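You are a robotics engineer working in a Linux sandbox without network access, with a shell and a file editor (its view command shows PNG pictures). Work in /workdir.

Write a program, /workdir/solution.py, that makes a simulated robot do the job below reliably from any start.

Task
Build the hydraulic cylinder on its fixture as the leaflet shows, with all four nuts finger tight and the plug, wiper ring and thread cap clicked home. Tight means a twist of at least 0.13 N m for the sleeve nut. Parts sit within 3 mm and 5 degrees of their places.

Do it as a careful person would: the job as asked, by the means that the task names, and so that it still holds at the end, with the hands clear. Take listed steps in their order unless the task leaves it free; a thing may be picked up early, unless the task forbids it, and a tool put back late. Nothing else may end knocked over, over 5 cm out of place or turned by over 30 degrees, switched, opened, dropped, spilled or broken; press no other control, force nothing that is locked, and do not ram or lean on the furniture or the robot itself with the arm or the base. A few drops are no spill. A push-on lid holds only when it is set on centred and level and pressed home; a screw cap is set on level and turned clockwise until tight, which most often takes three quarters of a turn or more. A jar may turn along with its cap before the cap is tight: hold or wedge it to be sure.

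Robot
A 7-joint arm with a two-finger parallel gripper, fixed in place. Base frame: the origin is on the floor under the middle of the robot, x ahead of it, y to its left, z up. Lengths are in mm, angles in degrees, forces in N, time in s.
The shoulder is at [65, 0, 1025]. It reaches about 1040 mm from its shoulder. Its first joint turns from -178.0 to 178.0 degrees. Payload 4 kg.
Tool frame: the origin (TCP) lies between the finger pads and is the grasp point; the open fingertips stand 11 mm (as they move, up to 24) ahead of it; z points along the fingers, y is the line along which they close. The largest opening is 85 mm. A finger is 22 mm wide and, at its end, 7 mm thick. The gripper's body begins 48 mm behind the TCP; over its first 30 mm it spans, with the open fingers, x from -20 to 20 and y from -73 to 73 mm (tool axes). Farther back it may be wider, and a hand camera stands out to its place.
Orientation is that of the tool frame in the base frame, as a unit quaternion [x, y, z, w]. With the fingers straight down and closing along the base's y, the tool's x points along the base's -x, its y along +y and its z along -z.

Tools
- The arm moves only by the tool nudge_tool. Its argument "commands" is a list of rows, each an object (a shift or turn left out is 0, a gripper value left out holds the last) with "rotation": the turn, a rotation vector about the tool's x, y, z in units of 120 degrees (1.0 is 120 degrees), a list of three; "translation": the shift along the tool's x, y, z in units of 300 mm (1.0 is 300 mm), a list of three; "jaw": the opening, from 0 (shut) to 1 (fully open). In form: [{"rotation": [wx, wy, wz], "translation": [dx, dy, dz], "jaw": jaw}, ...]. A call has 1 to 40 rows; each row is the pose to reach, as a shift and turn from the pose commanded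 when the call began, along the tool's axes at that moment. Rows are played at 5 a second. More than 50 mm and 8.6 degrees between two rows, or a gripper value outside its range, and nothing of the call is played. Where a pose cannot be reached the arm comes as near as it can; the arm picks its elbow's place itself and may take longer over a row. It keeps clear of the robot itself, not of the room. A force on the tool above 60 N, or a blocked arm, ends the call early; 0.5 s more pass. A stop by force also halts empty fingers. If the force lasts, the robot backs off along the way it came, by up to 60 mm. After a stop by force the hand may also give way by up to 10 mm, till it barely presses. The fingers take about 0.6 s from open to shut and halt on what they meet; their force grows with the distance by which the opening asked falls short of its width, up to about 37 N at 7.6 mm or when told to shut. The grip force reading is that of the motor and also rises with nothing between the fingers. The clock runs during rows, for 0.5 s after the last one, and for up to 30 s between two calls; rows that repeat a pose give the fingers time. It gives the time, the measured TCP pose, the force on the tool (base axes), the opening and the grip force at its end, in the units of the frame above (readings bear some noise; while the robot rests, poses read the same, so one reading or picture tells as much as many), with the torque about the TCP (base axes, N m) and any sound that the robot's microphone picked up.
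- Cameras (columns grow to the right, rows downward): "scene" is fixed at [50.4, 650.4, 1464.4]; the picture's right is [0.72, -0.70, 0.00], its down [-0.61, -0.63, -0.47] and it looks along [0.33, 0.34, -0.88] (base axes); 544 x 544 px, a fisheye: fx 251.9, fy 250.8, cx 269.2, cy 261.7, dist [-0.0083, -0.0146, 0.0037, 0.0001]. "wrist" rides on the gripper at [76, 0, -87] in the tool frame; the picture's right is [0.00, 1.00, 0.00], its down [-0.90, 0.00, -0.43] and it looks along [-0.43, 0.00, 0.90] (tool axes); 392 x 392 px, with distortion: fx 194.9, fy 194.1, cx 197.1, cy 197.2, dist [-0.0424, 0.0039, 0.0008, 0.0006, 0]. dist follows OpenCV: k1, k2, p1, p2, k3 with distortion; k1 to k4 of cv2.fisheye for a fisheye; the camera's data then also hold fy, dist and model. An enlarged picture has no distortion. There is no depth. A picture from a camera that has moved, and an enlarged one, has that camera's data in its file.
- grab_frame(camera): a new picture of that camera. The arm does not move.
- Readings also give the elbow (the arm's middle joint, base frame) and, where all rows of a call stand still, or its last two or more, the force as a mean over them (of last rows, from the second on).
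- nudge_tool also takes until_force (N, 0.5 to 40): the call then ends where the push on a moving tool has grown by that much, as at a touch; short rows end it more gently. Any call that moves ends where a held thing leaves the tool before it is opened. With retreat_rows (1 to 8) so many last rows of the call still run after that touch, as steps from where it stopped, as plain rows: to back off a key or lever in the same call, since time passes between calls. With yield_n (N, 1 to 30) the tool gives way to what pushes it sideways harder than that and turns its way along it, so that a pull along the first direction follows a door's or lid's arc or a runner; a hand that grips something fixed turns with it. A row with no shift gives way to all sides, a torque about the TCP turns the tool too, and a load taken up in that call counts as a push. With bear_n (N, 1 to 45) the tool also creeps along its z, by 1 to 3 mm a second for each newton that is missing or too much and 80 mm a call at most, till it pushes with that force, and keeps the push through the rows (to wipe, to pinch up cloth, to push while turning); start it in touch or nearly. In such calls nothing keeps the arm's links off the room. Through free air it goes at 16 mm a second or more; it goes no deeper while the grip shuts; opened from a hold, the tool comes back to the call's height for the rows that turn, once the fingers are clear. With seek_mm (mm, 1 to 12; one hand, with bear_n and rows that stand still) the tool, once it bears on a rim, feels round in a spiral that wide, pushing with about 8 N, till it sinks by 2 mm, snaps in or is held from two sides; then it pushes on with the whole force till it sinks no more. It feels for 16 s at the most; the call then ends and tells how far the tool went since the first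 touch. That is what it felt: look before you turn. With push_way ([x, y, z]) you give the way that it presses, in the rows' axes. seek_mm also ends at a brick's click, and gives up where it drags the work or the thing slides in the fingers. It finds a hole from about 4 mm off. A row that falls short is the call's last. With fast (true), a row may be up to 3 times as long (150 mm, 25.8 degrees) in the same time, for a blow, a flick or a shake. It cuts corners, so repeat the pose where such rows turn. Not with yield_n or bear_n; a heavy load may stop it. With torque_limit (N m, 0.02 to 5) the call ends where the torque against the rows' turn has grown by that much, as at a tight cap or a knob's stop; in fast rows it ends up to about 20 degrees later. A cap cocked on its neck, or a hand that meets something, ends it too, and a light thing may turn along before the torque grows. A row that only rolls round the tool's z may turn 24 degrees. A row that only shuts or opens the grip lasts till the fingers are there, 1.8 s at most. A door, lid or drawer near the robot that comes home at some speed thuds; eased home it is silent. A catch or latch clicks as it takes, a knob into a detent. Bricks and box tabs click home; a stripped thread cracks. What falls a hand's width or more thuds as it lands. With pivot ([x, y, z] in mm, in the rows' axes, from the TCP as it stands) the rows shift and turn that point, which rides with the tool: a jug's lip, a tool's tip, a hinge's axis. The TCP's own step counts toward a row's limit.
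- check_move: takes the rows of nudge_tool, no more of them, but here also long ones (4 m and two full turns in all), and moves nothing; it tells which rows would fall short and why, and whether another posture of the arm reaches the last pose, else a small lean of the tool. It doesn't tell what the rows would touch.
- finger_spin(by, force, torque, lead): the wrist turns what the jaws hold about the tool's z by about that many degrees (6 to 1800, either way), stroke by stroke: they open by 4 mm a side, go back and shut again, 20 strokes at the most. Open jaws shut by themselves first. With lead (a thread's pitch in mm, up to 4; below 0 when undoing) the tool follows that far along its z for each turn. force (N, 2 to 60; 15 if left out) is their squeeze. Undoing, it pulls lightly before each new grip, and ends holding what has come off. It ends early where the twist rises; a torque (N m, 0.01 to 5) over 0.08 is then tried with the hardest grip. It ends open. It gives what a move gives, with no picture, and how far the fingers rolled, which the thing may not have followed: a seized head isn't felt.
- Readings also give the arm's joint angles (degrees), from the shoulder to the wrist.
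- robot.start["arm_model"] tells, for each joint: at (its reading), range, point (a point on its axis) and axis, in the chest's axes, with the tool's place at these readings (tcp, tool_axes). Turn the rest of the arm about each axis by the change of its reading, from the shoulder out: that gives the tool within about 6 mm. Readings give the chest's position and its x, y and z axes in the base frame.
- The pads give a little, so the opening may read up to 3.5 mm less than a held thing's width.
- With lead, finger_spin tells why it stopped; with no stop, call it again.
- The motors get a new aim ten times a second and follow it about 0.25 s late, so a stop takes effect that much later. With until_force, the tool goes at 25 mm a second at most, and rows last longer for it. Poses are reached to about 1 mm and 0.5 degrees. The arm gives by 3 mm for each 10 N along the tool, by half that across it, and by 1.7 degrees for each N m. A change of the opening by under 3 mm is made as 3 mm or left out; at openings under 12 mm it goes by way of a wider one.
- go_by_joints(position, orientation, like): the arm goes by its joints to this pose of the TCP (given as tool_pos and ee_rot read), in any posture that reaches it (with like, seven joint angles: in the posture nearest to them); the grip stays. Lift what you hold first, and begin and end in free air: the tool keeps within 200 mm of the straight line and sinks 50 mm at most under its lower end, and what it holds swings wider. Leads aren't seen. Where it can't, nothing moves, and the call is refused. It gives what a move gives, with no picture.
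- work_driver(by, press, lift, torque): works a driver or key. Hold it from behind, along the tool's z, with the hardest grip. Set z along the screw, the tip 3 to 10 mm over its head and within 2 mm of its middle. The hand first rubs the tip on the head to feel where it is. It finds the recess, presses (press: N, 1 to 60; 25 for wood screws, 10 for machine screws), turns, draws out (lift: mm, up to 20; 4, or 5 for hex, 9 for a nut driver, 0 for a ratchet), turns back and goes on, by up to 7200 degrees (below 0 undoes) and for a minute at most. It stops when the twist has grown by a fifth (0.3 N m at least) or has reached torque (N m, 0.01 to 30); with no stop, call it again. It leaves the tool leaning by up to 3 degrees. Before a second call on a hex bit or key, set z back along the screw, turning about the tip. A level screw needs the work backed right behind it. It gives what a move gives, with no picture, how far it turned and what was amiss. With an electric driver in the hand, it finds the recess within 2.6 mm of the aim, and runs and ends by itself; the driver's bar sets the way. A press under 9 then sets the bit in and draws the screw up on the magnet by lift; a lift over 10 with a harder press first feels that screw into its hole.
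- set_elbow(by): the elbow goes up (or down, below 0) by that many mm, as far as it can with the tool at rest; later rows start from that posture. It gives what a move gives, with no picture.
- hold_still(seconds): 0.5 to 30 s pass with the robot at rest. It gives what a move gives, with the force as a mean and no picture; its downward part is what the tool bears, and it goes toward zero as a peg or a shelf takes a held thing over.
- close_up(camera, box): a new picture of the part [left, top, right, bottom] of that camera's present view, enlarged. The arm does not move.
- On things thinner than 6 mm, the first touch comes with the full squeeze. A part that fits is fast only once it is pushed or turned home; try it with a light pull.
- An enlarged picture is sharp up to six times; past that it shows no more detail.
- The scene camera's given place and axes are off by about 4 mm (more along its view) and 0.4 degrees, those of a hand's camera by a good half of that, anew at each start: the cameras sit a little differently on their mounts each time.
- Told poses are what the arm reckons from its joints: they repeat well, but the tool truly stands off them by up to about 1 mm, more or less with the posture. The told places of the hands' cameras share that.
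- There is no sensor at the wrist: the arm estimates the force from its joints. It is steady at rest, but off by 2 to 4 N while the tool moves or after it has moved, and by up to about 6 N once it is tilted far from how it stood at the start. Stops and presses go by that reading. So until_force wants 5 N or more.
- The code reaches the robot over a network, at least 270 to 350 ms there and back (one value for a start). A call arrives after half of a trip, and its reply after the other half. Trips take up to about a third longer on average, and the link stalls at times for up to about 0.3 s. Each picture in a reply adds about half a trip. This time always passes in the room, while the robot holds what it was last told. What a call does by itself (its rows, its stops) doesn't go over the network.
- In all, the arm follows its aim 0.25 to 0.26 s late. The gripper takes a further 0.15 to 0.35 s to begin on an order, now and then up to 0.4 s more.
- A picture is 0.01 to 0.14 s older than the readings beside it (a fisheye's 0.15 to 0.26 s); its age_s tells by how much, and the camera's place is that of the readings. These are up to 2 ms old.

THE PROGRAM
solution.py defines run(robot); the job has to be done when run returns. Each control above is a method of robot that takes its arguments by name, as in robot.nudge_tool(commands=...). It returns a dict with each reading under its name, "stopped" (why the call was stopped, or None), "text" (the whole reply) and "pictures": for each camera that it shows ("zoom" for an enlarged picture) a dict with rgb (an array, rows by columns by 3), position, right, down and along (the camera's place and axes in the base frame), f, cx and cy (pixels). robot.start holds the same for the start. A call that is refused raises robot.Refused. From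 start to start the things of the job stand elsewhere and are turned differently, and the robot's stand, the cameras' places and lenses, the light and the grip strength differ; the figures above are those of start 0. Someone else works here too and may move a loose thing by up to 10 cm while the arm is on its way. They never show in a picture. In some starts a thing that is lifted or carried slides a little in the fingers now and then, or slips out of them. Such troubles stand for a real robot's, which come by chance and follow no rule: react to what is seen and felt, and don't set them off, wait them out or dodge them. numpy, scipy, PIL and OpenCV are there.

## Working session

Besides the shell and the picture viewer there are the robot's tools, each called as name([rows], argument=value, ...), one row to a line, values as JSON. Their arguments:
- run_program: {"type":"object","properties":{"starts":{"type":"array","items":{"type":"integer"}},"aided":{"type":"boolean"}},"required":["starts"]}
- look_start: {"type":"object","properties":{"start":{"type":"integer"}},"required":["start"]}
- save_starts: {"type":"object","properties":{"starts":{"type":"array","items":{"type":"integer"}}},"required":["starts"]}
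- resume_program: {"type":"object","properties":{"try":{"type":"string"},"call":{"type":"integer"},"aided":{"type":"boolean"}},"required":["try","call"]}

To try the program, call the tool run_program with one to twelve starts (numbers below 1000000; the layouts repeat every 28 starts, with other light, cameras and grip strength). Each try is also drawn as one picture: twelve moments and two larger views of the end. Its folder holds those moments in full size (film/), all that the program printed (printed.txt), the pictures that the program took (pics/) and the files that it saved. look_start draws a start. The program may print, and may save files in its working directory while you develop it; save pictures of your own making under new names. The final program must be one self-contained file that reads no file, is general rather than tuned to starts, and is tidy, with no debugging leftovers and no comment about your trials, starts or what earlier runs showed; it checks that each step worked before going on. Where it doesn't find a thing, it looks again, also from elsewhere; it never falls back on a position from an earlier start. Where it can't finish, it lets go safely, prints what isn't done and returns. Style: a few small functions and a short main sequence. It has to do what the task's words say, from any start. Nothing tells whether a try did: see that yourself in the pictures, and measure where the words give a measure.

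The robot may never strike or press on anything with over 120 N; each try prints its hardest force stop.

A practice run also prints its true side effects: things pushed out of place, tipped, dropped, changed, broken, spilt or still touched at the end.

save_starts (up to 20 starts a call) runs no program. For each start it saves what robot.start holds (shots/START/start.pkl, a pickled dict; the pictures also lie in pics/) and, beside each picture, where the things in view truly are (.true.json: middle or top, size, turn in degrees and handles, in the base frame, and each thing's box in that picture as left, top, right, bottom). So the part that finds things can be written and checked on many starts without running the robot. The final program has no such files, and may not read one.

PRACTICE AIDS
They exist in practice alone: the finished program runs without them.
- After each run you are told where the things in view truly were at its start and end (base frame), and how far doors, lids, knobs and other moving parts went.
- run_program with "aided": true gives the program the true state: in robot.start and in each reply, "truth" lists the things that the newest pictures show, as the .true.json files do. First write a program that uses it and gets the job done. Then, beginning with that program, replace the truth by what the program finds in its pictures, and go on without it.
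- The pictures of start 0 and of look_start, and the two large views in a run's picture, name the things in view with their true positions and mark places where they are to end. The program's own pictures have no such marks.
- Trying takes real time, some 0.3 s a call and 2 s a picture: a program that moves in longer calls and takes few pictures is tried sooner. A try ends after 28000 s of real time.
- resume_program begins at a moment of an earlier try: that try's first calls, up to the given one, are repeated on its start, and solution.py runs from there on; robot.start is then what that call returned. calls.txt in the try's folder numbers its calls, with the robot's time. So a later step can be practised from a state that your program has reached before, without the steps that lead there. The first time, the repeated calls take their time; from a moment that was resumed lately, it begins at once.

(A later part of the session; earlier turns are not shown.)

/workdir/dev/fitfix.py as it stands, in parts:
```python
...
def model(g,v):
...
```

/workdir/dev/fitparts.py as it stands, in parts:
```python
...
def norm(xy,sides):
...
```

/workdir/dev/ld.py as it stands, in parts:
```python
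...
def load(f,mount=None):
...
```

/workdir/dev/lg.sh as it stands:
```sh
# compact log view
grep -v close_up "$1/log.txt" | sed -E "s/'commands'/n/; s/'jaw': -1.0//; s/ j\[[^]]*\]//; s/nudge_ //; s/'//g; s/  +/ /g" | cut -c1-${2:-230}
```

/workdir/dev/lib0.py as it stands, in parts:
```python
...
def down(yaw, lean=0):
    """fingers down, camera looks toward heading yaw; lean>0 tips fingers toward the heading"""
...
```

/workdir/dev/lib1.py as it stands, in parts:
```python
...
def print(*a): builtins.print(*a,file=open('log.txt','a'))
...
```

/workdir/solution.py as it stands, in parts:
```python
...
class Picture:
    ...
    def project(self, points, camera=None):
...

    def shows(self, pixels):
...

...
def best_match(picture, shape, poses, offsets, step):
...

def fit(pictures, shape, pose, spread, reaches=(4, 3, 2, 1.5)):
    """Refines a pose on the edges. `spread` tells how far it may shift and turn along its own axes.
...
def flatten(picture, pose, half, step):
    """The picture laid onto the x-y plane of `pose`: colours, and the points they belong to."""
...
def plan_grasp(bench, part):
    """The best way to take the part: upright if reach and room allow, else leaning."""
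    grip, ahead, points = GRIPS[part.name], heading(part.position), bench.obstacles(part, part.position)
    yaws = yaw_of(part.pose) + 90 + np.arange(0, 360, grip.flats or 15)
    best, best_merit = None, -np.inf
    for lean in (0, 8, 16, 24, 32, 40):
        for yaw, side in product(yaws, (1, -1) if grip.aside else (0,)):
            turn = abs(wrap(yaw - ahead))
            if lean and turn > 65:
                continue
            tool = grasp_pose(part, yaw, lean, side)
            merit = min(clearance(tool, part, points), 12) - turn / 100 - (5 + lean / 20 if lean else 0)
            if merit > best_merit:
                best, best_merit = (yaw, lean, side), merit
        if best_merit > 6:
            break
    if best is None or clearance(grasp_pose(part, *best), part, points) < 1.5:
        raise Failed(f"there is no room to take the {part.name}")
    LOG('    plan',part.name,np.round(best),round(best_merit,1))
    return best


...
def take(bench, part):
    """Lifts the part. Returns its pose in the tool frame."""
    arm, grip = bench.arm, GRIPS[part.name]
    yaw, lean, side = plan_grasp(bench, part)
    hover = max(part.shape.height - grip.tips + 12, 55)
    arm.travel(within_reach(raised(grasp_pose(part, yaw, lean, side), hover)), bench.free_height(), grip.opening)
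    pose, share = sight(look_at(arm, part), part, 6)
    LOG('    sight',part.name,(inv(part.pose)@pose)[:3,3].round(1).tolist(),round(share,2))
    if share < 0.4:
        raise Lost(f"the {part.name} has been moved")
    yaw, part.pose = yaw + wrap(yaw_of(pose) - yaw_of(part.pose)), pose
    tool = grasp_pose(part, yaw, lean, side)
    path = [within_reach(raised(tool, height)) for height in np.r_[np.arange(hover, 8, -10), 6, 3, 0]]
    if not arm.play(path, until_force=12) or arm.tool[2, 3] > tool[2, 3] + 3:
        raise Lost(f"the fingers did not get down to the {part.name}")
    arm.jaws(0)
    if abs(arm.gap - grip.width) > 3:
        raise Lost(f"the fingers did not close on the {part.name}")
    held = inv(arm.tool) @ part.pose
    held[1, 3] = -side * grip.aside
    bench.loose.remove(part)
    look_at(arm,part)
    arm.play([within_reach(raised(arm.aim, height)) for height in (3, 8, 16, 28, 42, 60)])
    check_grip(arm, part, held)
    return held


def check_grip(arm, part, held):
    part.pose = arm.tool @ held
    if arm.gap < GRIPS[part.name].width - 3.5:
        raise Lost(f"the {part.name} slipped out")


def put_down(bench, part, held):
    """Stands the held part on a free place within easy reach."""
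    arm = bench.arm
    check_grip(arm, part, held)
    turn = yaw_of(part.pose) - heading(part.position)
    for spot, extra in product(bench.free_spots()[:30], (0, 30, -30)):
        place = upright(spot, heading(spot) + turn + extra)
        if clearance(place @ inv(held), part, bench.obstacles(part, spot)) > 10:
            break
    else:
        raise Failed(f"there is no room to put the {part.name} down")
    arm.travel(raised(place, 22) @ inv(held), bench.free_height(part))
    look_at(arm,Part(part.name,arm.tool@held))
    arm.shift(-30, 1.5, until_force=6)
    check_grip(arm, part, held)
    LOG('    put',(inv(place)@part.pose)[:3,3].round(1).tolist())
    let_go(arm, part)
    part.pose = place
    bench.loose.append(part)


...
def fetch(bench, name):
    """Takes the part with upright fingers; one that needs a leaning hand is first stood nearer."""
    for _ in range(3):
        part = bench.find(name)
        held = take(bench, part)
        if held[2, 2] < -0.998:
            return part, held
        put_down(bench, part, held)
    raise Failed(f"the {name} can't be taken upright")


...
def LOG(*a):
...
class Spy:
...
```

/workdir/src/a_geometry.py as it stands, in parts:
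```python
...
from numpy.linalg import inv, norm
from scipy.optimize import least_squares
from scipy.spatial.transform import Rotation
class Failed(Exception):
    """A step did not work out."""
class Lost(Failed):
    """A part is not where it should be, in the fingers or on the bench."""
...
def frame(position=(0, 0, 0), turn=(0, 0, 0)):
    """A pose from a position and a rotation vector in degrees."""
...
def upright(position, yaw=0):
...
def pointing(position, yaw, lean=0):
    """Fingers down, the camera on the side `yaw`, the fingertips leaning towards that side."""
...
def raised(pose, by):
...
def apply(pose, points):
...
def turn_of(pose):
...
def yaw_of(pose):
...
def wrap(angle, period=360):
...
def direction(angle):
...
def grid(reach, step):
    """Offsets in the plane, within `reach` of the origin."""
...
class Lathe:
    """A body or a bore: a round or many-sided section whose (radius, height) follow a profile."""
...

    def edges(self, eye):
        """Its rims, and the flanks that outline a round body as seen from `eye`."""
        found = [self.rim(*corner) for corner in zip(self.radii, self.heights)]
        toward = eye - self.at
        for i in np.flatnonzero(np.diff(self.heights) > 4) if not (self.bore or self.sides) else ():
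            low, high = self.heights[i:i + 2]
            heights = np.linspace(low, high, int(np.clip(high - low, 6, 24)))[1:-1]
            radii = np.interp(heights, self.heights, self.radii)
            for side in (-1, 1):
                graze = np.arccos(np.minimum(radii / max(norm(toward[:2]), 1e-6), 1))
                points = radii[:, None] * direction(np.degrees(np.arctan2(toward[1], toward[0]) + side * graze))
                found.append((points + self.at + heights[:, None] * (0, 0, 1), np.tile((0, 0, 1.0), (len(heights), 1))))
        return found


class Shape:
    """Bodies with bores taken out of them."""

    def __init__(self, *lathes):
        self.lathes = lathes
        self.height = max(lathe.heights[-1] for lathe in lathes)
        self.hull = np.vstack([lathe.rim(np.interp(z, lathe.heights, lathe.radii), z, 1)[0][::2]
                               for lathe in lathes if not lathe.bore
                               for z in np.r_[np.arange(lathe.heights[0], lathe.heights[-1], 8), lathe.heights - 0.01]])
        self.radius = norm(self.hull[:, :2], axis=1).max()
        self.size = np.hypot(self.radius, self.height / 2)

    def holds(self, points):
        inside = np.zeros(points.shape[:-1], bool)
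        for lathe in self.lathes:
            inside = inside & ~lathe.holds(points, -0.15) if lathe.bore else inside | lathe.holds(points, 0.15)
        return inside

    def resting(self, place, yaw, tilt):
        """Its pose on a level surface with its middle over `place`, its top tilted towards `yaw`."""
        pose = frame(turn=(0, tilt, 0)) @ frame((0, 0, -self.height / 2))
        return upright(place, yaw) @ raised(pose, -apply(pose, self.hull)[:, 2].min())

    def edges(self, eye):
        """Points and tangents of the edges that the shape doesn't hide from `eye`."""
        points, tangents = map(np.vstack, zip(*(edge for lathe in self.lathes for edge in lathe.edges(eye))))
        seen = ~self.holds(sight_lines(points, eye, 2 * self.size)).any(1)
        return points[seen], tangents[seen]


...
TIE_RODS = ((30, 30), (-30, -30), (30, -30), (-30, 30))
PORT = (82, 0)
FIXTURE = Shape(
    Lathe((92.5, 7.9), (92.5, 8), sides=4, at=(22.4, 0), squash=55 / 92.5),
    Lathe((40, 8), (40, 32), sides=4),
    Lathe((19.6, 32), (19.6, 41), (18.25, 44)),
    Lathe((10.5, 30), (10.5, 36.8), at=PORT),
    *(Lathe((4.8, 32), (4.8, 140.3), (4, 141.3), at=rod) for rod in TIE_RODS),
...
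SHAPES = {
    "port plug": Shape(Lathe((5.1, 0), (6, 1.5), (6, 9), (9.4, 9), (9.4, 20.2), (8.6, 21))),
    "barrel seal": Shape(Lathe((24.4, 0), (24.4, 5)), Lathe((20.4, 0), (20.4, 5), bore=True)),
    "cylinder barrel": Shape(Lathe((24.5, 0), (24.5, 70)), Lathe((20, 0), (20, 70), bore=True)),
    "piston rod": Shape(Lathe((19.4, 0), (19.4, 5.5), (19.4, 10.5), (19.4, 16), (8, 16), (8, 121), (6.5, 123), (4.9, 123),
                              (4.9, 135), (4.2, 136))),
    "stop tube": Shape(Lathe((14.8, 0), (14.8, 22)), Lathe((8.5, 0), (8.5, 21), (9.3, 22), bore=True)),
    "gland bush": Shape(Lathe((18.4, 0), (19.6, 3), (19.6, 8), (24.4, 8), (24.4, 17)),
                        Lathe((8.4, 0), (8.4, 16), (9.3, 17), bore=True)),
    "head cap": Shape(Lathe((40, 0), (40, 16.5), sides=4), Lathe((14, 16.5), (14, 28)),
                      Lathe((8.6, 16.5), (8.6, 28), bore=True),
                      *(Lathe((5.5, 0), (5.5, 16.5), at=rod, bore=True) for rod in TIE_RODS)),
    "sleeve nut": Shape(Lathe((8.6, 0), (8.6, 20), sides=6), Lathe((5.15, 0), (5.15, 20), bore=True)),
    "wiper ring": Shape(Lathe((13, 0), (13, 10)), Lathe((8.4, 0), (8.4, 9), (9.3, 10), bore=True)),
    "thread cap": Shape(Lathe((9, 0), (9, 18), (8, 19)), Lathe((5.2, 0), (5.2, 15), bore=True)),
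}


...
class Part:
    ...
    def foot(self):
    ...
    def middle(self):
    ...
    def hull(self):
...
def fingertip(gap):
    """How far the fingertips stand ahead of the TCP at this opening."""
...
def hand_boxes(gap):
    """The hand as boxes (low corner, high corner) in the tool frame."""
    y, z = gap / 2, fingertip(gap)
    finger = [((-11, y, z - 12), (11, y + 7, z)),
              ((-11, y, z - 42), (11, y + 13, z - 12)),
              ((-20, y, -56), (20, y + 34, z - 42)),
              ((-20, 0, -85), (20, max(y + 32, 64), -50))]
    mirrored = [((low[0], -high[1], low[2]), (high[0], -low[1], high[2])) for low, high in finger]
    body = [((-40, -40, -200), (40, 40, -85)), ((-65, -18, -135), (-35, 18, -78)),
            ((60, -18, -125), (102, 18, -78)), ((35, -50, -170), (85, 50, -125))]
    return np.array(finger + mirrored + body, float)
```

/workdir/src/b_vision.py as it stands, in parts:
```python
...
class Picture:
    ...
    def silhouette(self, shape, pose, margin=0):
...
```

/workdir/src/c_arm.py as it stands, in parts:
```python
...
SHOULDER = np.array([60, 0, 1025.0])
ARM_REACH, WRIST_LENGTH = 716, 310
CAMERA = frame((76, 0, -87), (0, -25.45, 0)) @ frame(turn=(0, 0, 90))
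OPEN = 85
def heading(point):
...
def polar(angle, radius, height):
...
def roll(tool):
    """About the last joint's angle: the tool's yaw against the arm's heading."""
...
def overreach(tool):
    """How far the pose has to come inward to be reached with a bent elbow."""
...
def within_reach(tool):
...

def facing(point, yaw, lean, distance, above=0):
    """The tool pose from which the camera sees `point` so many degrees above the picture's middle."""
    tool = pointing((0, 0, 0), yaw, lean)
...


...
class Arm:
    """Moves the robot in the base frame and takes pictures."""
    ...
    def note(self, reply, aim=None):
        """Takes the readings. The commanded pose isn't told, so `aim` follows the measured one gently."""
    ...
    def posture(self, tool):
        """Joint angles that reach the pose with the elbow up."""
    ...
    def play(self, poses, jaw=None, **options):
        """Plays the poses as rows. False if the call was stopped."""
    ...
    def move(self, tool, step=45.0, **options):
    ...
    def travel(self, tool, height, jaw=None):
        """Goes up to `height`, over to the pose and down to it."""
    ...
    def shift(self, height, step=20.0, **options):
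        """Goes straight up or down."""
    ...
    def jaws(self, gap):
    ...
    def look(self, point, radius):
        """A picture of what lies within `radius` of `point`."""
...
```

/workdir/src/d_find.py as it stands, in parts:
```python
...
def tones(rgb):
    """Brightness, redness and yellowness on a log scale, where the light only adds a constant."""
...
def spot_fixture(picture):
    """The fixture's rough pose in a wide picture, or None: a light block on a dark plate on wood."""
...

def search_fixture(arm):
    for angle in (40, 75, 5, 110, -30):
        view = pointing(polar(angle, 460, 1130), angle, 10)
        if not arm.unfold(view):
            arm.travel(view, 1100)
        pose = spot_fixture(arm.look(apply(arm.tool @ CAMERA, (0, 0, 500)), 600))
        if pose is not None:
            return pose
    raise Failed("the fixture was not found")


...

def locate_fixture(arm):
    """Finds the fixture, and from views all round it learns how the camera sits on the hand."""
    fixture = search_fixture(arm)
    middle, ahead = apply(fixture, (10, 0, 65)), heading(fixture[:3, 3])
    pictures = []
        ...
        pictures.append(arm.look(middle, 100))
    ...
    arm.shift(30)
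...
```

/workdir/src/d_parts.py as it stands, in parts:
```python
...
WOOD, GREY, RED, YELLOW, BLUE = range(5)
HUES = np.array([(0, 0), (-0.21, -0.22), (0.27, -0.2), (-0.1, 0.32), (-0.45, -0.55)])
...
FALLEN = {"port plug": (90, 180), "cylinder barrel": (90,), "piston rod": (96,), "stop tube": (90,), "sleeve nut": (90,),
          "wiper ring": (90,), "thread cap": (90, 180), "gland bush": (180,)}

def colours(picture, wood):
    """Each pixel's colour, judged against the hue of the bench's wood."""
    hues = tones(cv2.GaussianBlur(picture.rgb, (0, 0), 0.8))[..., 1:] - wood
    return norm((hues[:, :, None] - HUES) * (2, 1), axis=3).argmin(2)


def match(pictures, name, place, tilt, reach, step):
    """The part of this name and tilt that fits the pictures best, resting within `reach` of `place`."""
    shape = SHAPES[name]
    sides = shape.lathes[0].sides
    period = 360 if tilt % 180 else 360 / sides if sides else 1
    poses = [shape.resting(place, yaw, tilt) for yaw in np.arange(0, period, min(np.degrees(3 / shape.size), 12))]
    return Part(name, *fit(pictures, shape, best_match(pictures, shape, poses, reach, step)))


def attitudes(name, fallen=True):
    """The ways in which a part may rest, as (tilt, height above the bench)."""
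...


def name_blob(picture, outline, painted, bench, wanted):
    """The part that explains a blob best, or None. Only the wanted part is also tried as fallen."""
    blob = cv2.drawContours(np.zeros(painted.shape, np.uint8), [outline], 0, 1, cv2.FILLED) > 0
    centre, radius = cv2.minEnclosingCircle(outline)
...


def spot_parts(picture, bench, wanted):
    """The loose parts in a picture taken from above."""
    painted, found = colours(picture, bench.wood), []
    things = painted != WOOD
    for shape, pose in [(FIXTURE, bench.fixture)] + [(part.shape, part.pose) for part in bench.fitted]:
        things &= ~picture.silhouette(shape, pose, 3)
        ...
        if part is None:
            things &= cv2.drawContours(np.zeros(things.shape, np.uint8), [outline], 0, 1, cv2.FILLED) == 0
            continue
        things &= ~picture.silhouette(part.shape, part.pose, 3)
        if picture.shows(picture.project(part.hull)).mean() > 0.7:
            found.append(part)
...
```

View /workdir/v/a.png

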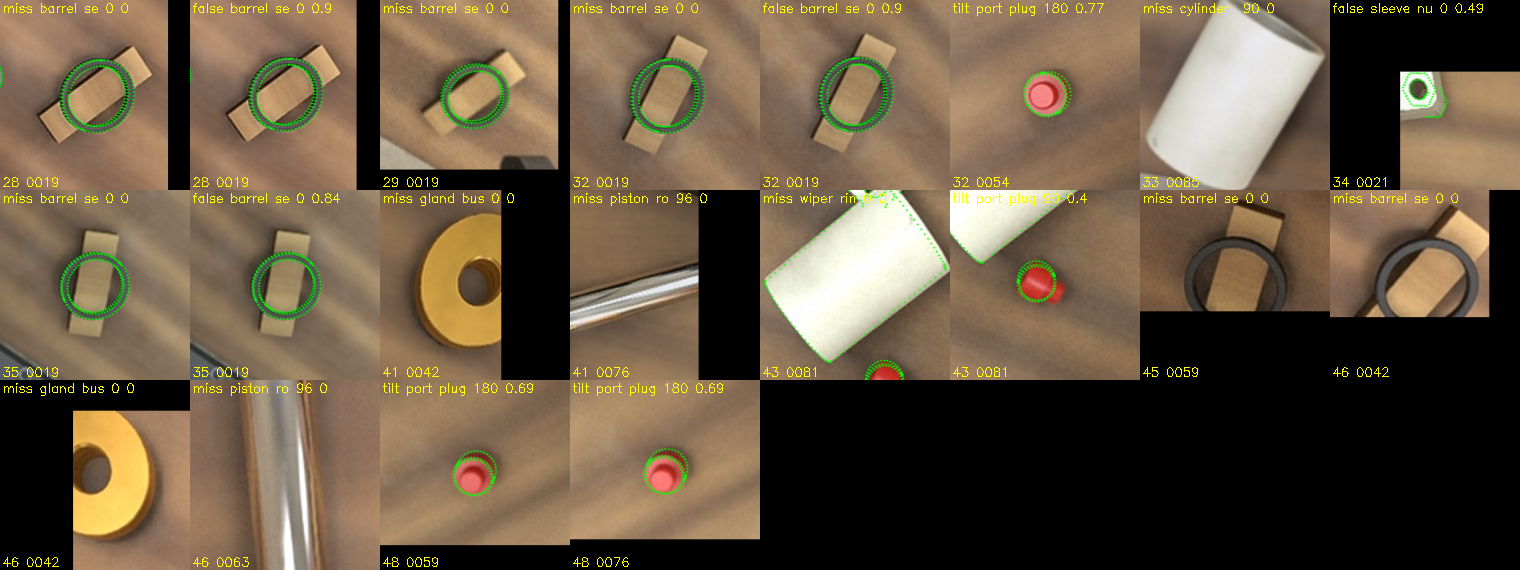

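```bash
cd /workdir; export OMP_NUM_THREADS=1 OPENBLAS_NUM_THREADS=1; sh dev/lg.sh runs/023_start29 520 | grep -B2 -A1 finger_ | head -3; sh dev/lg.sh runs/023_start29 520 | grep -B2 -A1 "finger " | head -8; cat > dev/t10.py <<'EOF'
exec(open('/workdir/dev/ld.py').read())
st=pickle.load(open('shots/0/start.pkl','rb'))
arm=Arm(type('R',(),dict(start=st)))
rg=np.array(arm.model['range']); print(rg.tolist())
for lean in (50,-40,-46):
  for r in (330,430,530,630):
    row=[]
    for turn in (0,30,60,90,120,150,180):
        tool=pointing(polar(45,r,770),45+turn,lean)
        if overreach(tool)>0: row.append('      far      '); continue
        j=arm.posture(tool); m=np.minimum(j-rg[:,0],rg[:,1]-j)
        row.append(f"{m.min():4.0f}j{m.argmin()+1} {j[6]:4.0f}/{roll(tool):4.0f}")
    print(lean,r,'|'.join(row))
EOF
python dev/t10.py
```

```text
237 446.0 lower<start_nut<fit_nuts<build {n: 9, until_force: 7, d: [-0.0, -0.0, 11.3], } p[536.8, 438.3, 913.1] yaw45.0 z[ 0.1 -0.1] F[-0.1, -0.9, -1.0] T[0.09, 0.15, 0.07] g16.8/37.8 stopped in row 9: the force on the tool changed by as much as was asked; the commanded pose now lies on the rows line, as far along as the tool got ["stopped in row 9: the force on the tool changed by as much as was asked; the commanded pose now lies on the rows line, as far along as the tool got"]
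 lowered sleeve nut [30.0, 29.9, 140.2]
238 508.7 finger spin<start_nut<fit_nuts<build {by: 1560, lead: 1.5} p[537.1, 438.5, 909.0] yaw-135.3 z[-0.7 -0.2] F[1.0, -1.4, -1.9] T[0.15, 0.2, 0.04] g25.9/0.1 [mean force: [1.09, -1.35, -1.93], fingers rolled: 900.0, strokes: 6]
239 510.1 jaws<let_go<settle<start_nut<fit_nuts {n: 3, d: [0.0, -0.0, -0.0], jaw: 26.0} p[537.1, 438.5, 909.0] yaw-135.3 z[-0.7 -0.2] F[1.1, -1.4, -1.9] T[0.14, 0.22, 0.02] g25.9/0.0 [mean force: [1.02, -1.35, -1.91]]
--
267 572.3 lower<start_nut<fit_nuts<build {n: 10, until_force: 7, d: [0.0, -0.1, 12.6], } p[451.6, 437.9, 911.8] yaw45.2 z[ 0. -0.4] F[0.7, -2.6, -1.0] T[0.22, 0.19, 0.13] g16.8/37.5 stopped in row 9: the force on the tool changed by as much as was asked; the commanded pose now lies on the rows line, as far along as the tool got ["stopped in row 9: the force on the tool changed by as much as was asked; the commanded pose now lies on the rows line, as far along as the tool got"]
 lowered sleeve nut [-29.9, -30.2, 139.7]
268 633.6 finger spin<start_nut<fit_nuts<build {by: 1560, lead: 1.5} p[452.6, 438.8, 908.5] yaw-135.4 z[-0.9 -0.1] F[0.0, -2.5, 0.0] T[0.25, 0.25, 0.08] g25.9/0.0 [mean force: [0.17, -2.42, 0.0], fingers rolled: 900.0, strokes: 6]
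[[-175.0, 175.0], [-126.0, 126.0], [-175.0, 175.0], [2.0, 145.0], [-175.0, 175.0], [-117.0, 117.0], [-175.0, 175.0]]
50 330  -66j6  -12/  -0| -12j4   43/  74| -14j7  189/ 104|   7j7  168/ 126|  10j7  165/ 145|   5j7  170/ 162|  -5j7 -180/-180
50 430   -8j4    0/   0|   3j4   16/  58|   4j7  171/  93|  20j7  155/ 119|  20j7  155/ 141|  10j7  165/ 161|  -5j7 -180/-180
50 530   10j4    0/   0|  20j4   -3/  50|  22j7  153/  87|  33j7  142/ 114|  17j6  144/ 138|      far      |      far      
50 630   28j4   -0/   0|  38j4  -21/  46|  40j7  135/  82|  33j6  127/ 111|      far      |      far      |      far      
-40 330   42j6    0/   0|  45j6   11/  19|  42j4   18/  38|  26j4   16/  59|   8j4   -3/  83| -11j4  152/ 118| -23j4 -180/-180
-40 430   25j6    0/   0|  30j6   15/  21|  44j6   27/  42|  44j4   30/  65|  24j4   19/  92|  -0j7  175/ 129|  -5j7 -180/-180
-40 530       far      |   9j6   22/  22|  29j6   36/  45|  52j6   43/  69|  42j4   39/  98| -21j7  196/ 134|  -5j7 -180/-180
-40 630       far      |      far      |      far      |  41j6   57/  72|  63j4   58/ 102|  43j4   43/ 138|  -5j7 -180/-180
-46 330   34j6    0/   0|  38j6   10/  18|  46j4   16/  36|  29j4   14/  56|   9j4   -7/  79| -12j4  143/ 111| -28j4 -179/-180
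-46 430   16j6    0/   0|  22j6   15/  20|  37j6   25/  40|  46j4   27/  63|  24j4   13/  89|   4j4  168/ 125|  -6j4 -180/-180
-46 530       far      |      far      |  22j6   36/  43|  47j6   40/  67|  42j4   31/  95| -12j7  187/ 132|  -5j7 -180/-180
-46 630       far      |      far      |      far      |  36j6   54/  71|  62j4   50/ 100| -32j7  207/ 136|  -5j7 -180/-180
```

```bash
cd /workdir; python - <<'EOF'
import re
s=open('src/a_geometry.py').read()
a=s.index('    def resting('); b=s.index('    def edges(self, eye):\n        """Points and tangents of the edges that')
s=s[:a]+'''    def resting(self, place, turned):
        """Its pose on a level surface with its middle over `place`, turned like the pose `turned`."""
        pose = frame(turn=turn_of(turned)) @ frame((0, 0, -self.height / 2))
        return frame(place) @ raised(pose, -apply(pose, self.hull)[:, 2].min())

'''+s[b:]
s=s.replace('''Lathe((5.2, 0), (5.2, 15), bore=True)),
''','''Lathe((5.2, 0), (5.2, 15), bore=True)),
    "seal rest": Shape(Lathe((12, 0), (12, 12), sides=4, squash=38 / 12)),
''')
s=s.replace('''((60, -18, -125), (102, 18, -78)), ((35, -50, -170), (85, 50, -125))]''','''((60, -18, -125), (102, 18, -78)), ((35, -50, -170), (85, 50, -125)), ((-55, -55, -370), (55, 55, -200))]''')
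open('src/a_geometry.py','w').write(s)

s=open('src/c_arm.py').read()
s=s.replace('''def facing(point''','''def reachable(tool):
    """Whether the pose leaves the elbow and the last joint some play."""
    return overreach(tool) <= 0 and norm(apply(tool, (0, 0, -WRIST_LENGTH)) - SHOULDER) > 320 and abs(roll(tool)) < 130


def backed(tool, by):
    return within_reach(tool @ frame((0, 0, -by)))


def facing(point''')
open('src/c_arm.py','w').write(s)

s=open('src/d_find.py').read()
s=s.replace('''def search_fixture(arm):
''','''def search_fixture(arm):
    """The fixture's rough pose, and the hue of the wood round it."""
''').replace('''        pose = spot_fixture(arm.look(apply(arm.tool @ CAMERA, (0, 0, 500)), 600))
        if pose is not None:
            return pose
''','''        picture = arm.look(apply(arm.tool @ CAMERA, (0, 0, 500)), 600)
        pose = spot_fixture(picture)
        if pose is not None:
            rgb, points = flatten(picture, pose, (250, 150), 5)
            return pose, np.median(tones(rgb[picture.shows(picture.project(points))]), 0)[1:]
''').replace('''def locate_fixture(arm):
    """Finds the fixture, and from views all round it learns how the camera sits on the hand."""
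    fixture = search_fixture(arm)
''','''def measure_fixture(arm, fixture):
    """Refines the fixture's pose from views all round it and a touch, and learns how the camera sits on the hand."""
''')
open('src/d_find.py','w').write(s)

s=open('src/d_parts.py').read()
s=s.replace(''', "thread cap": (90, 180), "gland bush": (180,)}''',''', "thread cap": (90, 180)}''')
a=s.index('def match('); b=s.index('def attitudes')
s=s[:a]+'''def match(pictures, name, place, tilt, reach, step):
    """The part of this name and tilt that fits the pictures best, resting within `reach` of `place`."""
    shape = SHAPES[name]
    period = 360 if tilt % 180 else shape.period
    yaws = np.arange(0, period, min(np.degrees(3 / shape.size), 12))
    poses = [shape.resting(place, upright((0, 0, 0), yaw) @ frame(turn=(0, tilt, 0))) for yaw in yaws]
    return Part(name, *fit(pictures, shape, best_match(pictures, shape, poses, reach, step)))


'''+s[b:]
s=s.replace('''    return norm((hues[:, :, None] - HUES) * (2, 1), axis=3).argmin(2)
''','''    return norm((hues[:, :, None] - HUES) * (2, 1), axis=3).argmin(2)


def filled(outline, like):
    return cv2.drawContours(np.zeros(like.shape, np.uint8), [outline], 0, 1, cv2.FILLED) > 0


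def over_bench(painted):
    """The pixels within the bounds of the wood, which leaves the floor out."""
    wood = cv2.findNonZero(cv2.erode((painted == WOOD).astype(np.uint8), np.ones((9, 9))))
    return painted < 0 if wood is None else filled(cv2.convexHull(wood), painted)
''')
s=s.replace("blob = cv2.drawContours(np.zeros(painted.shape, np.uint8), [outline], 0, 1, cv2.FILLED) > 0","blob = filled(outline, painted)")
s=s.replace("things &= cv2.drawContours(np.zeros(things.shape, np.uint8), [outline], 0, 1, cv2.FILLED) == 0","things &= ~filled(outline, things)")
s=s.replace('''def spot_parts(picture, bench, wanted):
    """The loose parts in a picture taken from above."""
    painted, found = colours(picture, bench.wood), []
    things = painted != WOOD
''','''def spot_parts(picture, painted, bench, wanted):
    """The loose parts in a picture taken from above."""
    things, found = (painted != WOOD) & over_bench(painted), []
''').replace("if picture.shows(picture.project(part.hull)).mean() > 0.7:","if picture.shows(picture.project(part.hull)).mean() > 0.7 and (part.score > 0.35 or part.name == wanted):")
open('src/d_parts.py','w').write(s)
s=open('src/a_geometry.py').read()
s=s.replace('''    def __init__(self, *lathes):
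        self.lathes = lathes
''','''    def __init__(self, *lathes, period=1):
        self.lathes, self.period = lathes, period
''').replace('''"""Bodies with bores taken out of them."""''','''"""Bodies with bores taken out of them. It looks the same after a turn by `period` about its axis."""''')
s=s.replace("for rod in TIE_RODS)),\n    \"sleeve nut\"","for rod in TIE_RODS), period=90),\n    \"sleeve nut\"").replace("Lathe((5.15, 0), (5.15, 20), bore=True)),","Lathe((5.15, 0), (5.15, 20), bore=True), period=60),").replace("squash=38 / 12)),","squash=38 / 12), period=180),")
open('src/a_geometry.py','w').write(s)
EOF
cat > src/e_bench.py <<'EOF'


# ---------------------------------------------------------------- the bench

# Views as (the hand's lean, how far above the picture's middle the thing is seen), in the order of preference.
FROM_ABOVE = [(10, 14), (0, 24), (0, 12)] + [(lean, 14) for lean in range(15, 56, 5)]
ASLANT = [(0, -8), (0, 0), (20, 35), (30, 26), (40, 16), (50, 10)]
PARTS = [name for name in SHAPES if name != "seal rest"] + ["sleeve nut"] * 3


class Bench:
    """The fixture, the parts fitted to it and the loose ones round it."""

    def __init__(self, arm):
        fixture, self.wood = search_fixture(arm)
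        self.arm, self.fixture = arm, measure_fixture(arm, fixture)
        self.level = self.fixture[2, 3]
        self.loose, self.fitted, self.props, self.surveys = [], [], [], 0
        self.known_spots = [apply(self.fixture, FIXTURE.hull)]
        self.survey(None)

    def missing(self):
        return [name for name in dict.fromkeys(PARTS) if sum(part.name == name for part in self.fitted) < PARTS.count(name)]

    def free_height(self, part=None):
        """The height at which the TCP passes over everything, with this part in the fingers."""
        tallest = max([self.level + FIXTURE.height] + [other.hull[:, 2].max() for other in self.fitted])
        hanging = 0 if part is None else norm(part.hull - self.arm.tool[:3, 3], axis=1).max()
        return tallest + 14 + max(26, hanging)

    def face(self, point, distance, views, turn=0):
        """Goes to the first of the views that is in reach. False if none is."""
        for lean, above in views:
            view = facing(point, heading(point) + turn, lean, distance, above)
            view = raised(view, max(self.free_height() - view[2, 3], 0))
            if reachable(view):
                self.arm.travel(view, self.free_height(), OPEN)
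                return True
        return False

    def inspect(self, point, radius, distance, wanted, turn=0):
        """Looks at a patch of the bench from above and notes the parts on it. Returns the wanted ones."""
        if not self.face(point, distance, FROM_ABOVE, turn):
            return []
        picture = self.arm.look(point, radius)
        painted = colours(picture, self.wood)
        found = spot_parts(picture, painted, self, wanted)

        def outdated(old):
            shown = painted[picture.silhouette(old.shape, old.pose)]
            gone = picture.shows(picture.project(old.hull)).all() and (shown == WOOD).mean() > 0.95
            return gone or any(norm((old.middle - new.middle)[:2]) < 0.7 * (old.shape.radius + new.shape.radius) for new in found)

        self.loose = [old for old in self.loose if not outdated(old)] + found
        self.known_spots += [part.middle for part in found if part.score > 0.6]
        for seal in (part for part in found if part.name == "barrel seal" and not self.props):
            rest = match([picture], "seal rest", (*seal.middle[:2], self.level), 0, 12, 1.5)
            self.props += [rest] if rest.score > 0.5 else []
        FOUND(self,found)
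        return [part for part in found if part.name == wanted]

    def survey(self, wanted):
        """Looks the whole bench over; each further time from other places."""
        columns = (-300, 20, 340) if self.surveys % 2 == 0 else (-460, -140, 180, 500)
        for x, y in [(x, -125) for x in columns] + [(x, 125) for x in columns[::-1]]:
            self.inspect(apply(self.fixture, (x, y, 10)), 185, 470, wanted, (0, 0, 25, -25)[self.surveys % 4])
        self.surveys += 1

    def measure(self, part):
        """Settles from two close views how the part rests. False if it is no such part."""
        pictures = [look_at(self.arm, part)]
        if self.face(part.middle, 340, ASLANT):
            pictures.append(look_at(self.arm, part))
        matches = [match(pictures, part.name, (*part.middle[:2], self.level + height), tilt, 14, 1)
                   for tilt, height in attitudes(part.name)]
        best = max(matches, key=lambda guess: guess.score)
        MEASURED(self,part,matches,best)
        part.pose = best.pose
        return best.score > 0.35

    def find(self, name):
        """A loose part of this name, freshly measured."""
        surveys = self.surveys + 4
        for _ in range(20):
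            known = [part for part in self.loose if part.name == name]
            if not known and self.surveys == surveys:
                break
            if not known:
                self.survey(name)
                continue
            last = max(known, key=lambda part: part.score)
            self.loose.remove(last)
            found = self.inspect(last.middle, 125, 330, name)
            part = min(found, key=lambda part: norm(part.middle - last.middle) - 100 * part.score, default=None)
            if part and norm(part.middle - last.middle) < 60:
                if self.measure(part):
                    return part
                self.loose.remove(part)
            elif part:
                part.score += 1
        raise Failed(f"the {name} was not found")

    def things(self, but=None):
        """Points on the fixture and on all other things but one."""
        others = [other.hull for other in self.loose + self.fitted + self.props if other is not but]
        return np.vstack([apply(self.fixture, FIXTURE.hull)] + others)

    def obstacles(self, part, near):
        """Points on what stands round `near`, other than the part. The leaflet leans behind all parts."""
        x, y, _ = apply(inv(self.fixture), near)
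        across, up = (values.ravel() for values in np.meshgrid(np.arange(-300, 301, 15), np.arange(0, 290, 12)))
        leaflet = apply(self.fixture, np.c_[x + across, max(225, y + part.shape.radius + 18) + 0.26 * up, up])
        points = np.vstack([self.things(part), leaflet])
        return points[norm((points - near)[:, :2], axis=1) < 150 + 1.2 * (points[:, 2] - self.level)]

    def free_spots(self):
        """Places between the things seen, so surely on the bench, the roomiest first."""
        outline = cv2.convexHull(np.vstack(self.known_spots)[:, :2].astype(np.float32))
        spots = apply(self.fixture, grid(450, 20))
        spots = spots[abs(norm((spots - SHOULDER)[:, :2], axis=1) - 530) < 110]
        taken = self.things()[:, :2]
        room = np.array([min(norm(taken - spot[:2], axis=1).min(), 50 + cv2.pointPolygonTest(outline, spot[:2].tolist(), True) * 2)
                         for spot in spots])
        return spots[np.argsort(-room)][:40]


def look_at(arm, part):
    return arm.look(part.middle, part.shape.size + 16)
EOF
cat > src/f_handle.py <<'EOF'


# ---------------------------------------------------------------- handling

# Per standing part: its width between the pads, and the height of the fingertips above its foot.
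GRIPS = {"port plug": (18.8, 10.5), "barrel seal": (7.6, 0.7), "cylinder barrel": (48.6, 46), "piston rod": (15.8, 92),
         "stop tube": (29.3, 11), "gland bush": (48.8, 9.5), "head cap": (28, 18), "sleeve nut": (17, 8.5),
         "wiper ring": (25.7, 1.8), "thread cap": (18, 5)}
SEAL_WALL = 20.6
PAD = 6


def pad_height(lean):
    """How high the middle of the grip has to stay for the corners of the fingertips to clear a surface."""
    return 0.7 + PAD * np.cos(np.radians(lean)) + 10.5 * abs(np.sin(np.radians(lean)))


@dataclass
class Grasp:
    part: Part
    width: float
    yaw: float              # against the part's yaw
    lean: float = 0
    swivel: float = 0       # the change of lean that stands a fallen part up, or lays an inverted one down
    aside: float = 0        # from the part's axis to the middle of the grip
    lift: float = 0
    held: np.ndarray = None     # the part's pose in the tool frame, once it is taken

    @property
    def opening(self):
        return min(self.width + (9 if self.aside else 13), OPEN)

    @property
    def hover(self):
        """How far back the fingers are clear of the part."""
        return max(self.part.hull[:, 2].max() - self.tool()[2, 3] + 36, 55) / np.cos(np.radians(self.lean))

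    @property
    def ready(self):
        """Whether the part can be fitted as it is held."""
        return self.part.tilt < 30 and self.lean == 0

    def tool(self):
        part, yaw = self.part, self.part.yaw + self.yaw
        point = apply(part.pose, (0, 0, GRIPS[part.name][1] + PAD)) if part.tilt < 30 else part.middle
        point[2] = max(point[2], part.hull[:, 2].min() + pad_height(self.lean) + self.lift)
        if self.swivel:
            to_be_down = np.sign(self.lean) * direction(yaw)
            point -= to_be_down * max(pad_height(self.lean + self.swivel) - ((part.hull - point) @ to_be_down).max(), 0)
        return pointing(point, yaw, self.lean) @ frame((0, self.aside, PAD - fingertip(self.width)))


def grasps(part):
    """All ways to take the part."""
    width, leans = GRIPS[part.name][0], (0, 8, 16, 24, 32, 40)
    yaws = range(30, 390, 60 if part.name == "sleeve nut" else 15)
    if part.tilt < 30:
        sides = (SEAL_WALL, -SEAL_WALL) if part.name == "barrel seal" else (0,)
        return [Grasp(part, width, yaw, lean, aside=aside) for yaw, lean, aside in product(yaws, leans, sides)]
    if part.tilt > 150:
        return [Grasp(part, width, yaw, *way) for yaw in yaws for way in [(50, -90), (-40, 90)] + [(lean,) for lean in leans]]
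    holds = [(width, 0), (width, 180)] + [(part.shape.height, yaw) for yaw in (90, 270) if part.shape.height < OPEN - 10]
    return ([Grasp(part, width, 180, 50, -part.tilt), Grasp(part, width, 0, -40, part.tilt)]
            + [Grasp(part, *hold, lean, lift=lift) for hold, lean, lift in product(holds, leans + (48,), (0, 8))])


def clearance(tool, grasp, points):
    """The least room between the hand and the points, on its way to `tool` and up again. Below 0 they overlap."""
    back = backed(tool, grasp.hover)
    if not reachable(tool) or overreach(tool @ frame((0, 0, 40 - grasp.hover))) > 0:
        return -np.inf
    boxes, room = hand_boxes(grasp.opening), np.inf
    for pose in (tool, back, raised(back, 50), raised(tool, 50), raised(tool, 100)):
        local = apply(inv(within_reach(pose)), points)[:, None]
        outside = np.maximum(boxes[:, 0] - local, local - boxes[:, 1])
        room = min(room, (norm(np.maximum(outside, 0), axis=2) + np.minimum(outside.max(2), 0)).min(initial=99))
    return room


def plan_grasp(bench, part):
    """The best way to take the part. One that serves only to bring it to a better place is second choice."""
    def cost(grasp):
        detour = 0 if grasp.ready or grasp.swivel else 5 + grasp.lean / 20 + grasp.lift / 4
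        return detour + abs(wrap(part.yaw + grasp.yaw - heading(part.middle))) / 100

    points, best, best_merit = bench.obstacles(part, part.middle), None, -np.inf
    for grasp in sorted(grasps(part), key=cost):
        if best_merit > 12 - cost(grasp):
            break
        room = clearance(grasp.tool(), grasp, points)
        merit = min(room, 12) + 3 * min(room - 2, 0) - cost(grasp)
        if room > -3 and merit > best_merit:
            best, best_merit = grasp, merit
    if best is None:
        raise Failed(f"there is no room to take the {part.name}")
    LOG('    plan',part.name,round(part.tilt),'turn',round(wrap(part.yaw+best.yaw-heading(part.middle))),'lean',best.lean,round(best.swivel),'w',best.width,best.lift,'r',round(norm((part.middle-SHOULDER)[:2])),round(best_merit,1))
    return best


def sight(picture, part, reach):
    """The pose of a resting part within `reach` of where it is thought to be, and the share of its outline found."""
    turns = (-8, -4, 0, 4, 8) if part.shape.period > 1 or 30 < part.tilt < 150 else (0,)
    poses = [upright(part.middle, turn) @ frame(-part.middle) @ part.pose for turn in turns]
    return fit([picture], part.shape, best_match([picture], part.shape, poses, reach, 0.6))


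def take(bench, part):
    """Lifts the part. Returns the grasp."""
    arm, grasp = bench.arm, plan_grasp(bench, part)
    part.score = 2
    arm.travel(backed(grasp.tool(), grasp.hover), bench.free_height(), grasp.opening)
    pose, share = sight(look_at(arm, part), part, 6)
    LOG('    sight',part.name,(pose-part.pose)[:3,3].round(1).tolist(),round(share,2))
    if share < 0.35:
        raise Lost(f"the {part.name} has been moved")
    part.pose = pose
    tool = grasp.tool()
    arm.play([backed(tool, back) for back in np.r_[np.arange(grasp.hover, 8, -10), 6, 3, 0]], until_force=12)
    if arm.tool[2, 3] < tool[2, 3] + 3:
        arm.jaws(0)
    if abs(arm.gap - grasp.width) > 3.5:
        let_go(arm, grasp)
        raise Lost(f"the fingers did not close on the {part.name}")
    grasp.held = inv(arm.tool) @ part.pose
    grasp.held[1, 3] -= apply(inv(arm.tool), part.middle)[1] + grasp.aside
    bench.loose.remove(part)
    look_at(arm,part)
    arm.play([within_reach(raised(arm.aim, height)) for height in (3, 8, 16, 28, 42, 60)])
    check_grip(bench, grasp)
    return grasp


def check_grip(bench, grasp):
    """Keeps track of the held part. One that has slipped out is to be looked for below the hand."""
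    arm, part = bench.arm, grasp.part
    part.pose = arm.tool @ grasp.held
    if arm.gap < grasp.width - 3.5:
        bench.loose.append(Part(part.name, upright((*part.middle[:2], bench.level)), 2))
        raise Lost(f"the {part.name} slipped out")


def carry(bench, grasp, pose):
    """Takes the held part over everything to this pose."""
    try:
        bench.arm.travel(pose @ inv(grasp.held), bench.free_height(grasp.part))
    finally:
        check_grip(bench, grasp)


def free_place(bench, grasp):
    """A pose for the held part on the bench, within easy reach. One that is to lie does so across the arm's heading."""
    part, lean = grasp.part, grasp.lean + grasp.swivel
    now = wrap(yaw_of(bench.arm.tool) - heading(part.middle))

    def cost(turn):
        axis = (pointing((0, 0, 0), turn, lean) @ grasp.held)[:3, 2]
        return 200 * abs(axis[0]) + abs(turn - now)

    best, best_room = None, 0
    for spot in bench.free_spots():
        points = bench.obstacles(part, spot)
        for turn in sorted(range(-120, 121, 30), key=cost)[:5]:
            pose = part.shape.resting(spot, pointing((0, 0, 0), heading(spot) + turn, lean) @ grasp.held)
            room = min(clearance(pose @ inv(grasp.held), grasp, points),
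                       cKDTree(points[:, :2]).query(apply(pose, part.shape.hull)[:, :2])[0].min())
            if room > best_room:
                best, best_room = pose, room
            if room > 15:
                return best
    if best is None:
        raise Failed(f"there is no room to put the {part.name} down")
    return best


def put_down(bench, grasp):
    """Sets the held part on a free place, turned by the grasp's swivel."""
    arm, part, place = bench.arm, grasp.part, free_place(bench, grasp)
    carry(bench, grasp, raised(place, 20))
    HELD(arm,bench,part,grasp.held)
    arm.shift(-28, 1.5, until_force=6)
    check_grip(bench, grasp)
    LOG('    put',(part.pose-place)[:3,3].round(1).tolist(),round(part.tilt))
    let_go(arm, grasp)
    part.pose = place
    bench.loose.append(part)


def let_go(arm, grasp):
    arm.jaws(grasp.opening - 4)
    arm.play([backed(arm.aim, back) for back in (3, 8, 16, 28, 42, 60)])


def fetch(bench, name):
    """Takes the part standing and with upright fingers; where need be, it is first brought nearer or stood up."""
    for _ in range(8):
        grasp = take(bench, bench.find(name))
        if grasp.ready and not grasp.swivel:
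            return grasp
        put_down(bench, grasp)
    raise Failed(f"the {name} can't be taken upright")
EOF
sed -i 's/^from scipy.optimize import least_squares/from scipy.optimize import least_squares\nfrom scipy.spatial import cKDTree/' src/a_geometry.py
cat > src/g_build.py <<'EOF'


# ---------------------------------------------------------------- fitting

@dataclass
class Step:
    """Where a part goes, in the fixture's frame. Heights are those of the part's foot."""
    name: str
    entry: float            # it meets the rim or the rod's tip
    rest: float             # the fingers let go
    seat: float             # it is home
    press_gap: float = None     # the opening with which the fingertips press it home
    clicks: bool = False
    bears: bool = True      # it bears at `rest`, else the hand can't follow it further
    at: tuple = (0, 0)


def bring_over(bench, step):
    """Fetches the part and holds it just above its entry."""
    arm, grasp = bench.arm, fetch(bench, step.name)
    turn = yaw_of(pointing((0, 0, 0), 90) @ grasp.held)
    place = upright((*step.at, step.entry + 4), 90 * round(turn / 90) if step.name == "head cap" else turn)
    carry(bench, grasp, raised(bench.fixture, 12) @ place)
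    picture = arm.look(apply(bench.fixture, (*step.at, step.entry)), 70)
    picture.others = bench.fitted + [grasp.part]
    fixture, share = fit([picture], FIXTURE, bench.fixture, (1, 1, 0.05, 0.01, 0.01, 0.1))
    LOG('    refit',step.name,(inv(bench.fixture)@fixture)[:3,3].round(2).tolist(),round(share,2))
    HELD(arm,bench,grasp.part,grasp.held)
    if share < 0.4 or norm((fixture - bench.fixture)[:3, 3]) > 2:
        fixture = bench.fixture
    arm.move(fixture @ place @ inv(grasp.held), 5)
    return grasp


def height_of(bench, grasp):
    check_grip(bench, grasp)
    return grasp.part.foot[2] - bench.level


def lower(bench, grasp, step):
    """Lowers the held part, slowly at the entry and at the end, till it bears or is down. Returns its height."""
    arm, floor = bench.arm, step.rest - (7 if step.bears else 0)
    start = height = height_of(bench, grasp)
    path = []
    while height > floor:
        height = max(height - (1.3 if height > step.entry - 3 or height < step.rest + 6 else 4), floor)
        path.append(raised(arm.aim, height - start))
    arm.play(path, until_force=7)
    LOG('    lowered',step.name,(inv(bench.fixture)@arm.tool@grasp.held)[:3,3].round(1).tolist())
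    return height_of(bench, grasp)


def insert(bench, grasp, step):
    """Brings the held part down; where it lands too early, it feels for the way in."""
    arm = bench.arm
    for _ in range(4):
        if lower(bench, grasp, step) < step.rest + 3:
            return
        arm.play([arm.aim] * 3, bear_n=10, seek_mm=3)
        LOG('    sought',step.name,(inv(bench.fixture)@arm.tool@grasp.held)[:3,3].round(1).tolist())
        if height_of(bench, grasp) < step.rest + 3:
            return
    raise Failed(f"the {step.name} does not go in")


def press(bench, part, step):
    """Presses on the part's top with the fingertips till it clicks, or else till it is down on its seat."""
    arm = bench.arm
    top = pointing(apply(part.pose, (0, 0, part.shape.height + fingertip(step.press_gap))), yaw_of(bench.fixture) + 90)
    arm.travel(raised(top, 30), 0, step.press_gap)
    arm.shift(-16)
    idle, heard = arm.reply["wrist_force"][2], False
    arm.shift(-22, 1.5, until_force=6)
    for _ in range(25):
        heard = heard or arm.clicked
        push, proud = arm.reply["wrist_force"][2] - idle, arm.tool[2, 3] - top[2, 3]
        if push > 50 or push > 12 and (heard if step.clicks else proud < 1.2):
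            break
        arm.play([raised(arm.aim, -1.5), raised(arm.aim, -3)])
    LOG('    pressed',part.name,round(push,1),round(proud,1),heard)
    arm.shift(25 + push)
    if proud > 2 or step.clicks and not heard:
        raise Failed(f"the {part.name} did not go home")


def verify(bench, part):
    """Checks in a picture that the part sits in its place."""
    arm = bench.arm
    picture = look_at(arm, part)
    picture.others = bench.fitted
    guesses = [raised(part.pose, height) for height in np.arange(-2, 12)]
    pose, share = fit([picture], part.shape, best_match([picture], part.shape, guesses, 0, 1), (0.3, 0.3, 2, 0.5, 0.5, 2))
    LOG('    verify',part.name,(inv(part.pose)@pose)[:3,3].round(1).tolist(),turn_of(inv(part.pose)@pose).round(1).tolist(),round(share,2))
    TRUE(arm,bench,part)


def spin(bench, degrees, **options):
    """Screws a nut down by so many degrees. True if the twist rose before that."""
    arm = bench.arm
    while degrees > 30:
        reply = arm.note(arm.robot.finger_spin(by=degrees, lead=1.5, **options))
        if "twist" in reply["text"]:
            return True
        if reply["stopped"] or reply["fingers rolled"] < 30:
            raise Failed(f"the nut does not turn: {reply['stopped']}")
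        degrees -= reply["fingers rolled"]
    return False


def fit_part(bench, step):
    arm, grasp = bench.arm, bring_over(bench, step)
    arm.clicked, part = False, grasp.part
    insert(bench, grasp, step)
    if step.name == "sleeve nut":
        spin(bench, 1500)
    turn = yaw_of(arm.tool @ grasp.held) - yaw_of(bench.fixture)
    let_go(arm, grasp)
    part.pose = bench.fixture @ upright((*step.at, step.seat), turn)
    bench.fitted.append(part)
    if step.press_gap is not None:
        press(bench, part, step)
    verify(bench, part)


def tighten(bench, nut):
    arm, ahead = bench.arm, heading(nut.middle)
    grasp = Grasp(nut, GRIPS[nut.name][0], ahead - nut.yaw)
    arm.travel(raised(grasp.tool(), 45), bench.free_height(), grasp.opening - 4)
    picture = look_at(arm, nut)
    guesses = [raised(nut.pose, z) @ upright((0, 0, 0), turn) for z in (-1, 0, 1, 2) for turn in range(0, 60, 5)]
    pose, share = fit([picture], nut.shape, best_match([picture], nut.shape, guesses, 1, 0.5), (0.3, 0.3, 1, 0.1, 0.1, 3))
    LOG('    nut',(inv(bench.fixture)@pose)[:3,3].round(1).tolist(),round(share,2))
    grasp.yaw += wrap(yaw_of(pose) + 90 - ahead, 60)
    arm.move(raised(grasp.tool(), 20))
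    arm.move(grasp.tool(), 4, until_force=10)
    tight = spin(bench, 1800, torque=0.3)
    LOG('    tight',tight,arm.reply["fingers rolled"])
    arm.shift(50)
    TRUE(arm,bench,nut)


def persist(bench, step):
    for _ in range(6):
        try:
            return fit_part(bench, step)
        except Lost as trouble:
            LOG('    LOST',trouble)
            print(f"{trouble}; trying again")
    raise Failed(f"the {step.name} got lost too often")


def build(robot):
    bench = Bench(Arm(robot))
    persist(bench, Step("port plug", 37, 29.5, 28, 0, clicks=True, at=PORT))
    persist(bench, Step("barrel seal", 45, 44, 32, 40.5))
    persist(bench, Step("cylinder barrel", 44, 37, 37))
    persist(bench, Step("piston rod", 107, 44, 44))
    persist(bench, Step("stop tube", 180, 99, 60, bears=False))
    persist(bench, Step("gland bush", 180, 103, 99, 22, bears=False))
    persist(bench, Step("head cap", 180, 116, 116))
    for rod in TIE_RODS:
        persist(bench, Step("sleeve nut", 141, 140, 133.7, at=rod))
    for nut in [part for part in bench.fitted if part.name == "sleeve nut"] * 2:
        tighten(bench, nut)
    persist(bench, Step("wiper ring", 180, 145.5, 144, 18.5, clicks=True))
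    persist(bench, Step("thread cap", 180, 168, 166.5, 0, clicks=True))
    bench.arm.shift(80)
EOF
cat > dev/aid.py <<'EOF'
def DBG(*a): pass
def _near(arm,part,r=60):
    ts=[t for t in arm.robot._last or [] if t['name']==part.name and norm(t['centre']-part.middle)<r]
    return min(ts,key=lambda t:norm(t['centre']-part.middle),default=None)
def TRUE(arm,bench,part):
    for t in arm.robot._last or []:
        p=apply(inv(bench.fixture),t['centre'])
        if t['name'] in SHAPES and norm(p[:2])<100 and p[2]>30 and (t is _near(arm,part) or t['tilt']>1): LOG('    TRUE',t['name'],(p-(0,0,SHAPES[t['name']].height/2)).round(1).tolist(),'tilt',t['tilt'])
def HELD(arm,bench,part,held):
    look_at(arm,part); t=_near(arm,part)
    if t: LOG('    HELD',part.name,(apply(inv(arm.tool),t['centre'])-apply(held,(0,0,part.shape.height/2))).round(1).tolist(),'tilt',t['tilt'],round(part.tilt))
def FOUND(bench,found):
    for p in found:
        if bench.arm.robot._last and _near(bench.arm,p,20) is None: LOG('    FALSE',p.name,round(p.tilt),round(p.score,2))
def MEASURED(bench,part,matches,best):
    t=_near(bench.arm,best)
    LOG('    measured',part.name,[(round(m.tilt),round(float(m.score),2)) for m in matches],'true',t and (t['tilt'],(best.middle-t['centre']).round(1).tolist()),'at',apply(inv(bench.fixture),best.middle).round().tolist())
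EOF
cat > dev/e18.py <<'EOF'
def run(robot):
    global SPY
    SPY=Spy(robot)
    try:
        bench=Bench(Arm(SPY)); arm=bench.arm
        names=["port plug","thread cap","sleeve nut","stop tube","wiper ring","cylinder barrel","piston rod"]
        k=int(bench.fixture[0,3]*1000)%7
        for name in (names*2)[k:k+3]:
            try:
                # lay it down, then turn it on further (upside down), look, and recover
                part=bench.find(name); g=None
                for again in range(3):
                    cand=[Grasp(part,GRIPS[name][0],y,50,-90) for y in range(30,390,60 if 'nut' in name else 15)]
                    pts=bench.obstacles(part,part.middle); g=max(cand,key=lambda g:min(clearance(g.tool(),g,pts),12)-abs(abs(wrap(part.yaw+g.yaw-heading(part.middle)))-70)/100)
                    if clearance(g.tool(),g,pts)>4: break
                    put_down(bench,take(bench,part)); part=bench.find(name)
                if name=='piston rod': g.swivel=-96
                global plan_grasp
                keep=plan_grasp; plan_grasp=lambda b,p:g
                try: g=take(bench,part)
                finally: plan_grasp=keep
                put_down(bench,g)
                LOG('    LAID',name)
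                if name in("port plug","thread cap","sleeve nut","stop tube","wiper ring"):
                    part=bench.find(name)
                    if 60<part.tilt<120:
                        # the old top points along the grasp's lean: stand it on that end
                        top=g.part.pose[:3,2]
                        if part.pose[:3,2]@top>0: part.pose=frame(part.middle,(0,0,180))@frame(-part.middle)@part.pose
                        g=take(bench,part); put_down(bench,g); LOG('    FLIPPED',name,g.swivel)
                g=fetch(bench,name); put_down(bench,g); LOG('    RECOVERED',name)
                bench.find(name)
            except Failed as e:
                LOG('    LOST',name,e); arm.jaws(60); arm.shift(30)
    except Failed as e: LOG('FAILED',e); print('FAILED',e)
EOF
sh dev/mk.sh dev/aid.py dev/e18.py; python -m pyflakes solution.py 2>&1 | head
```

```text
python3.13: No module named pyflakes
```

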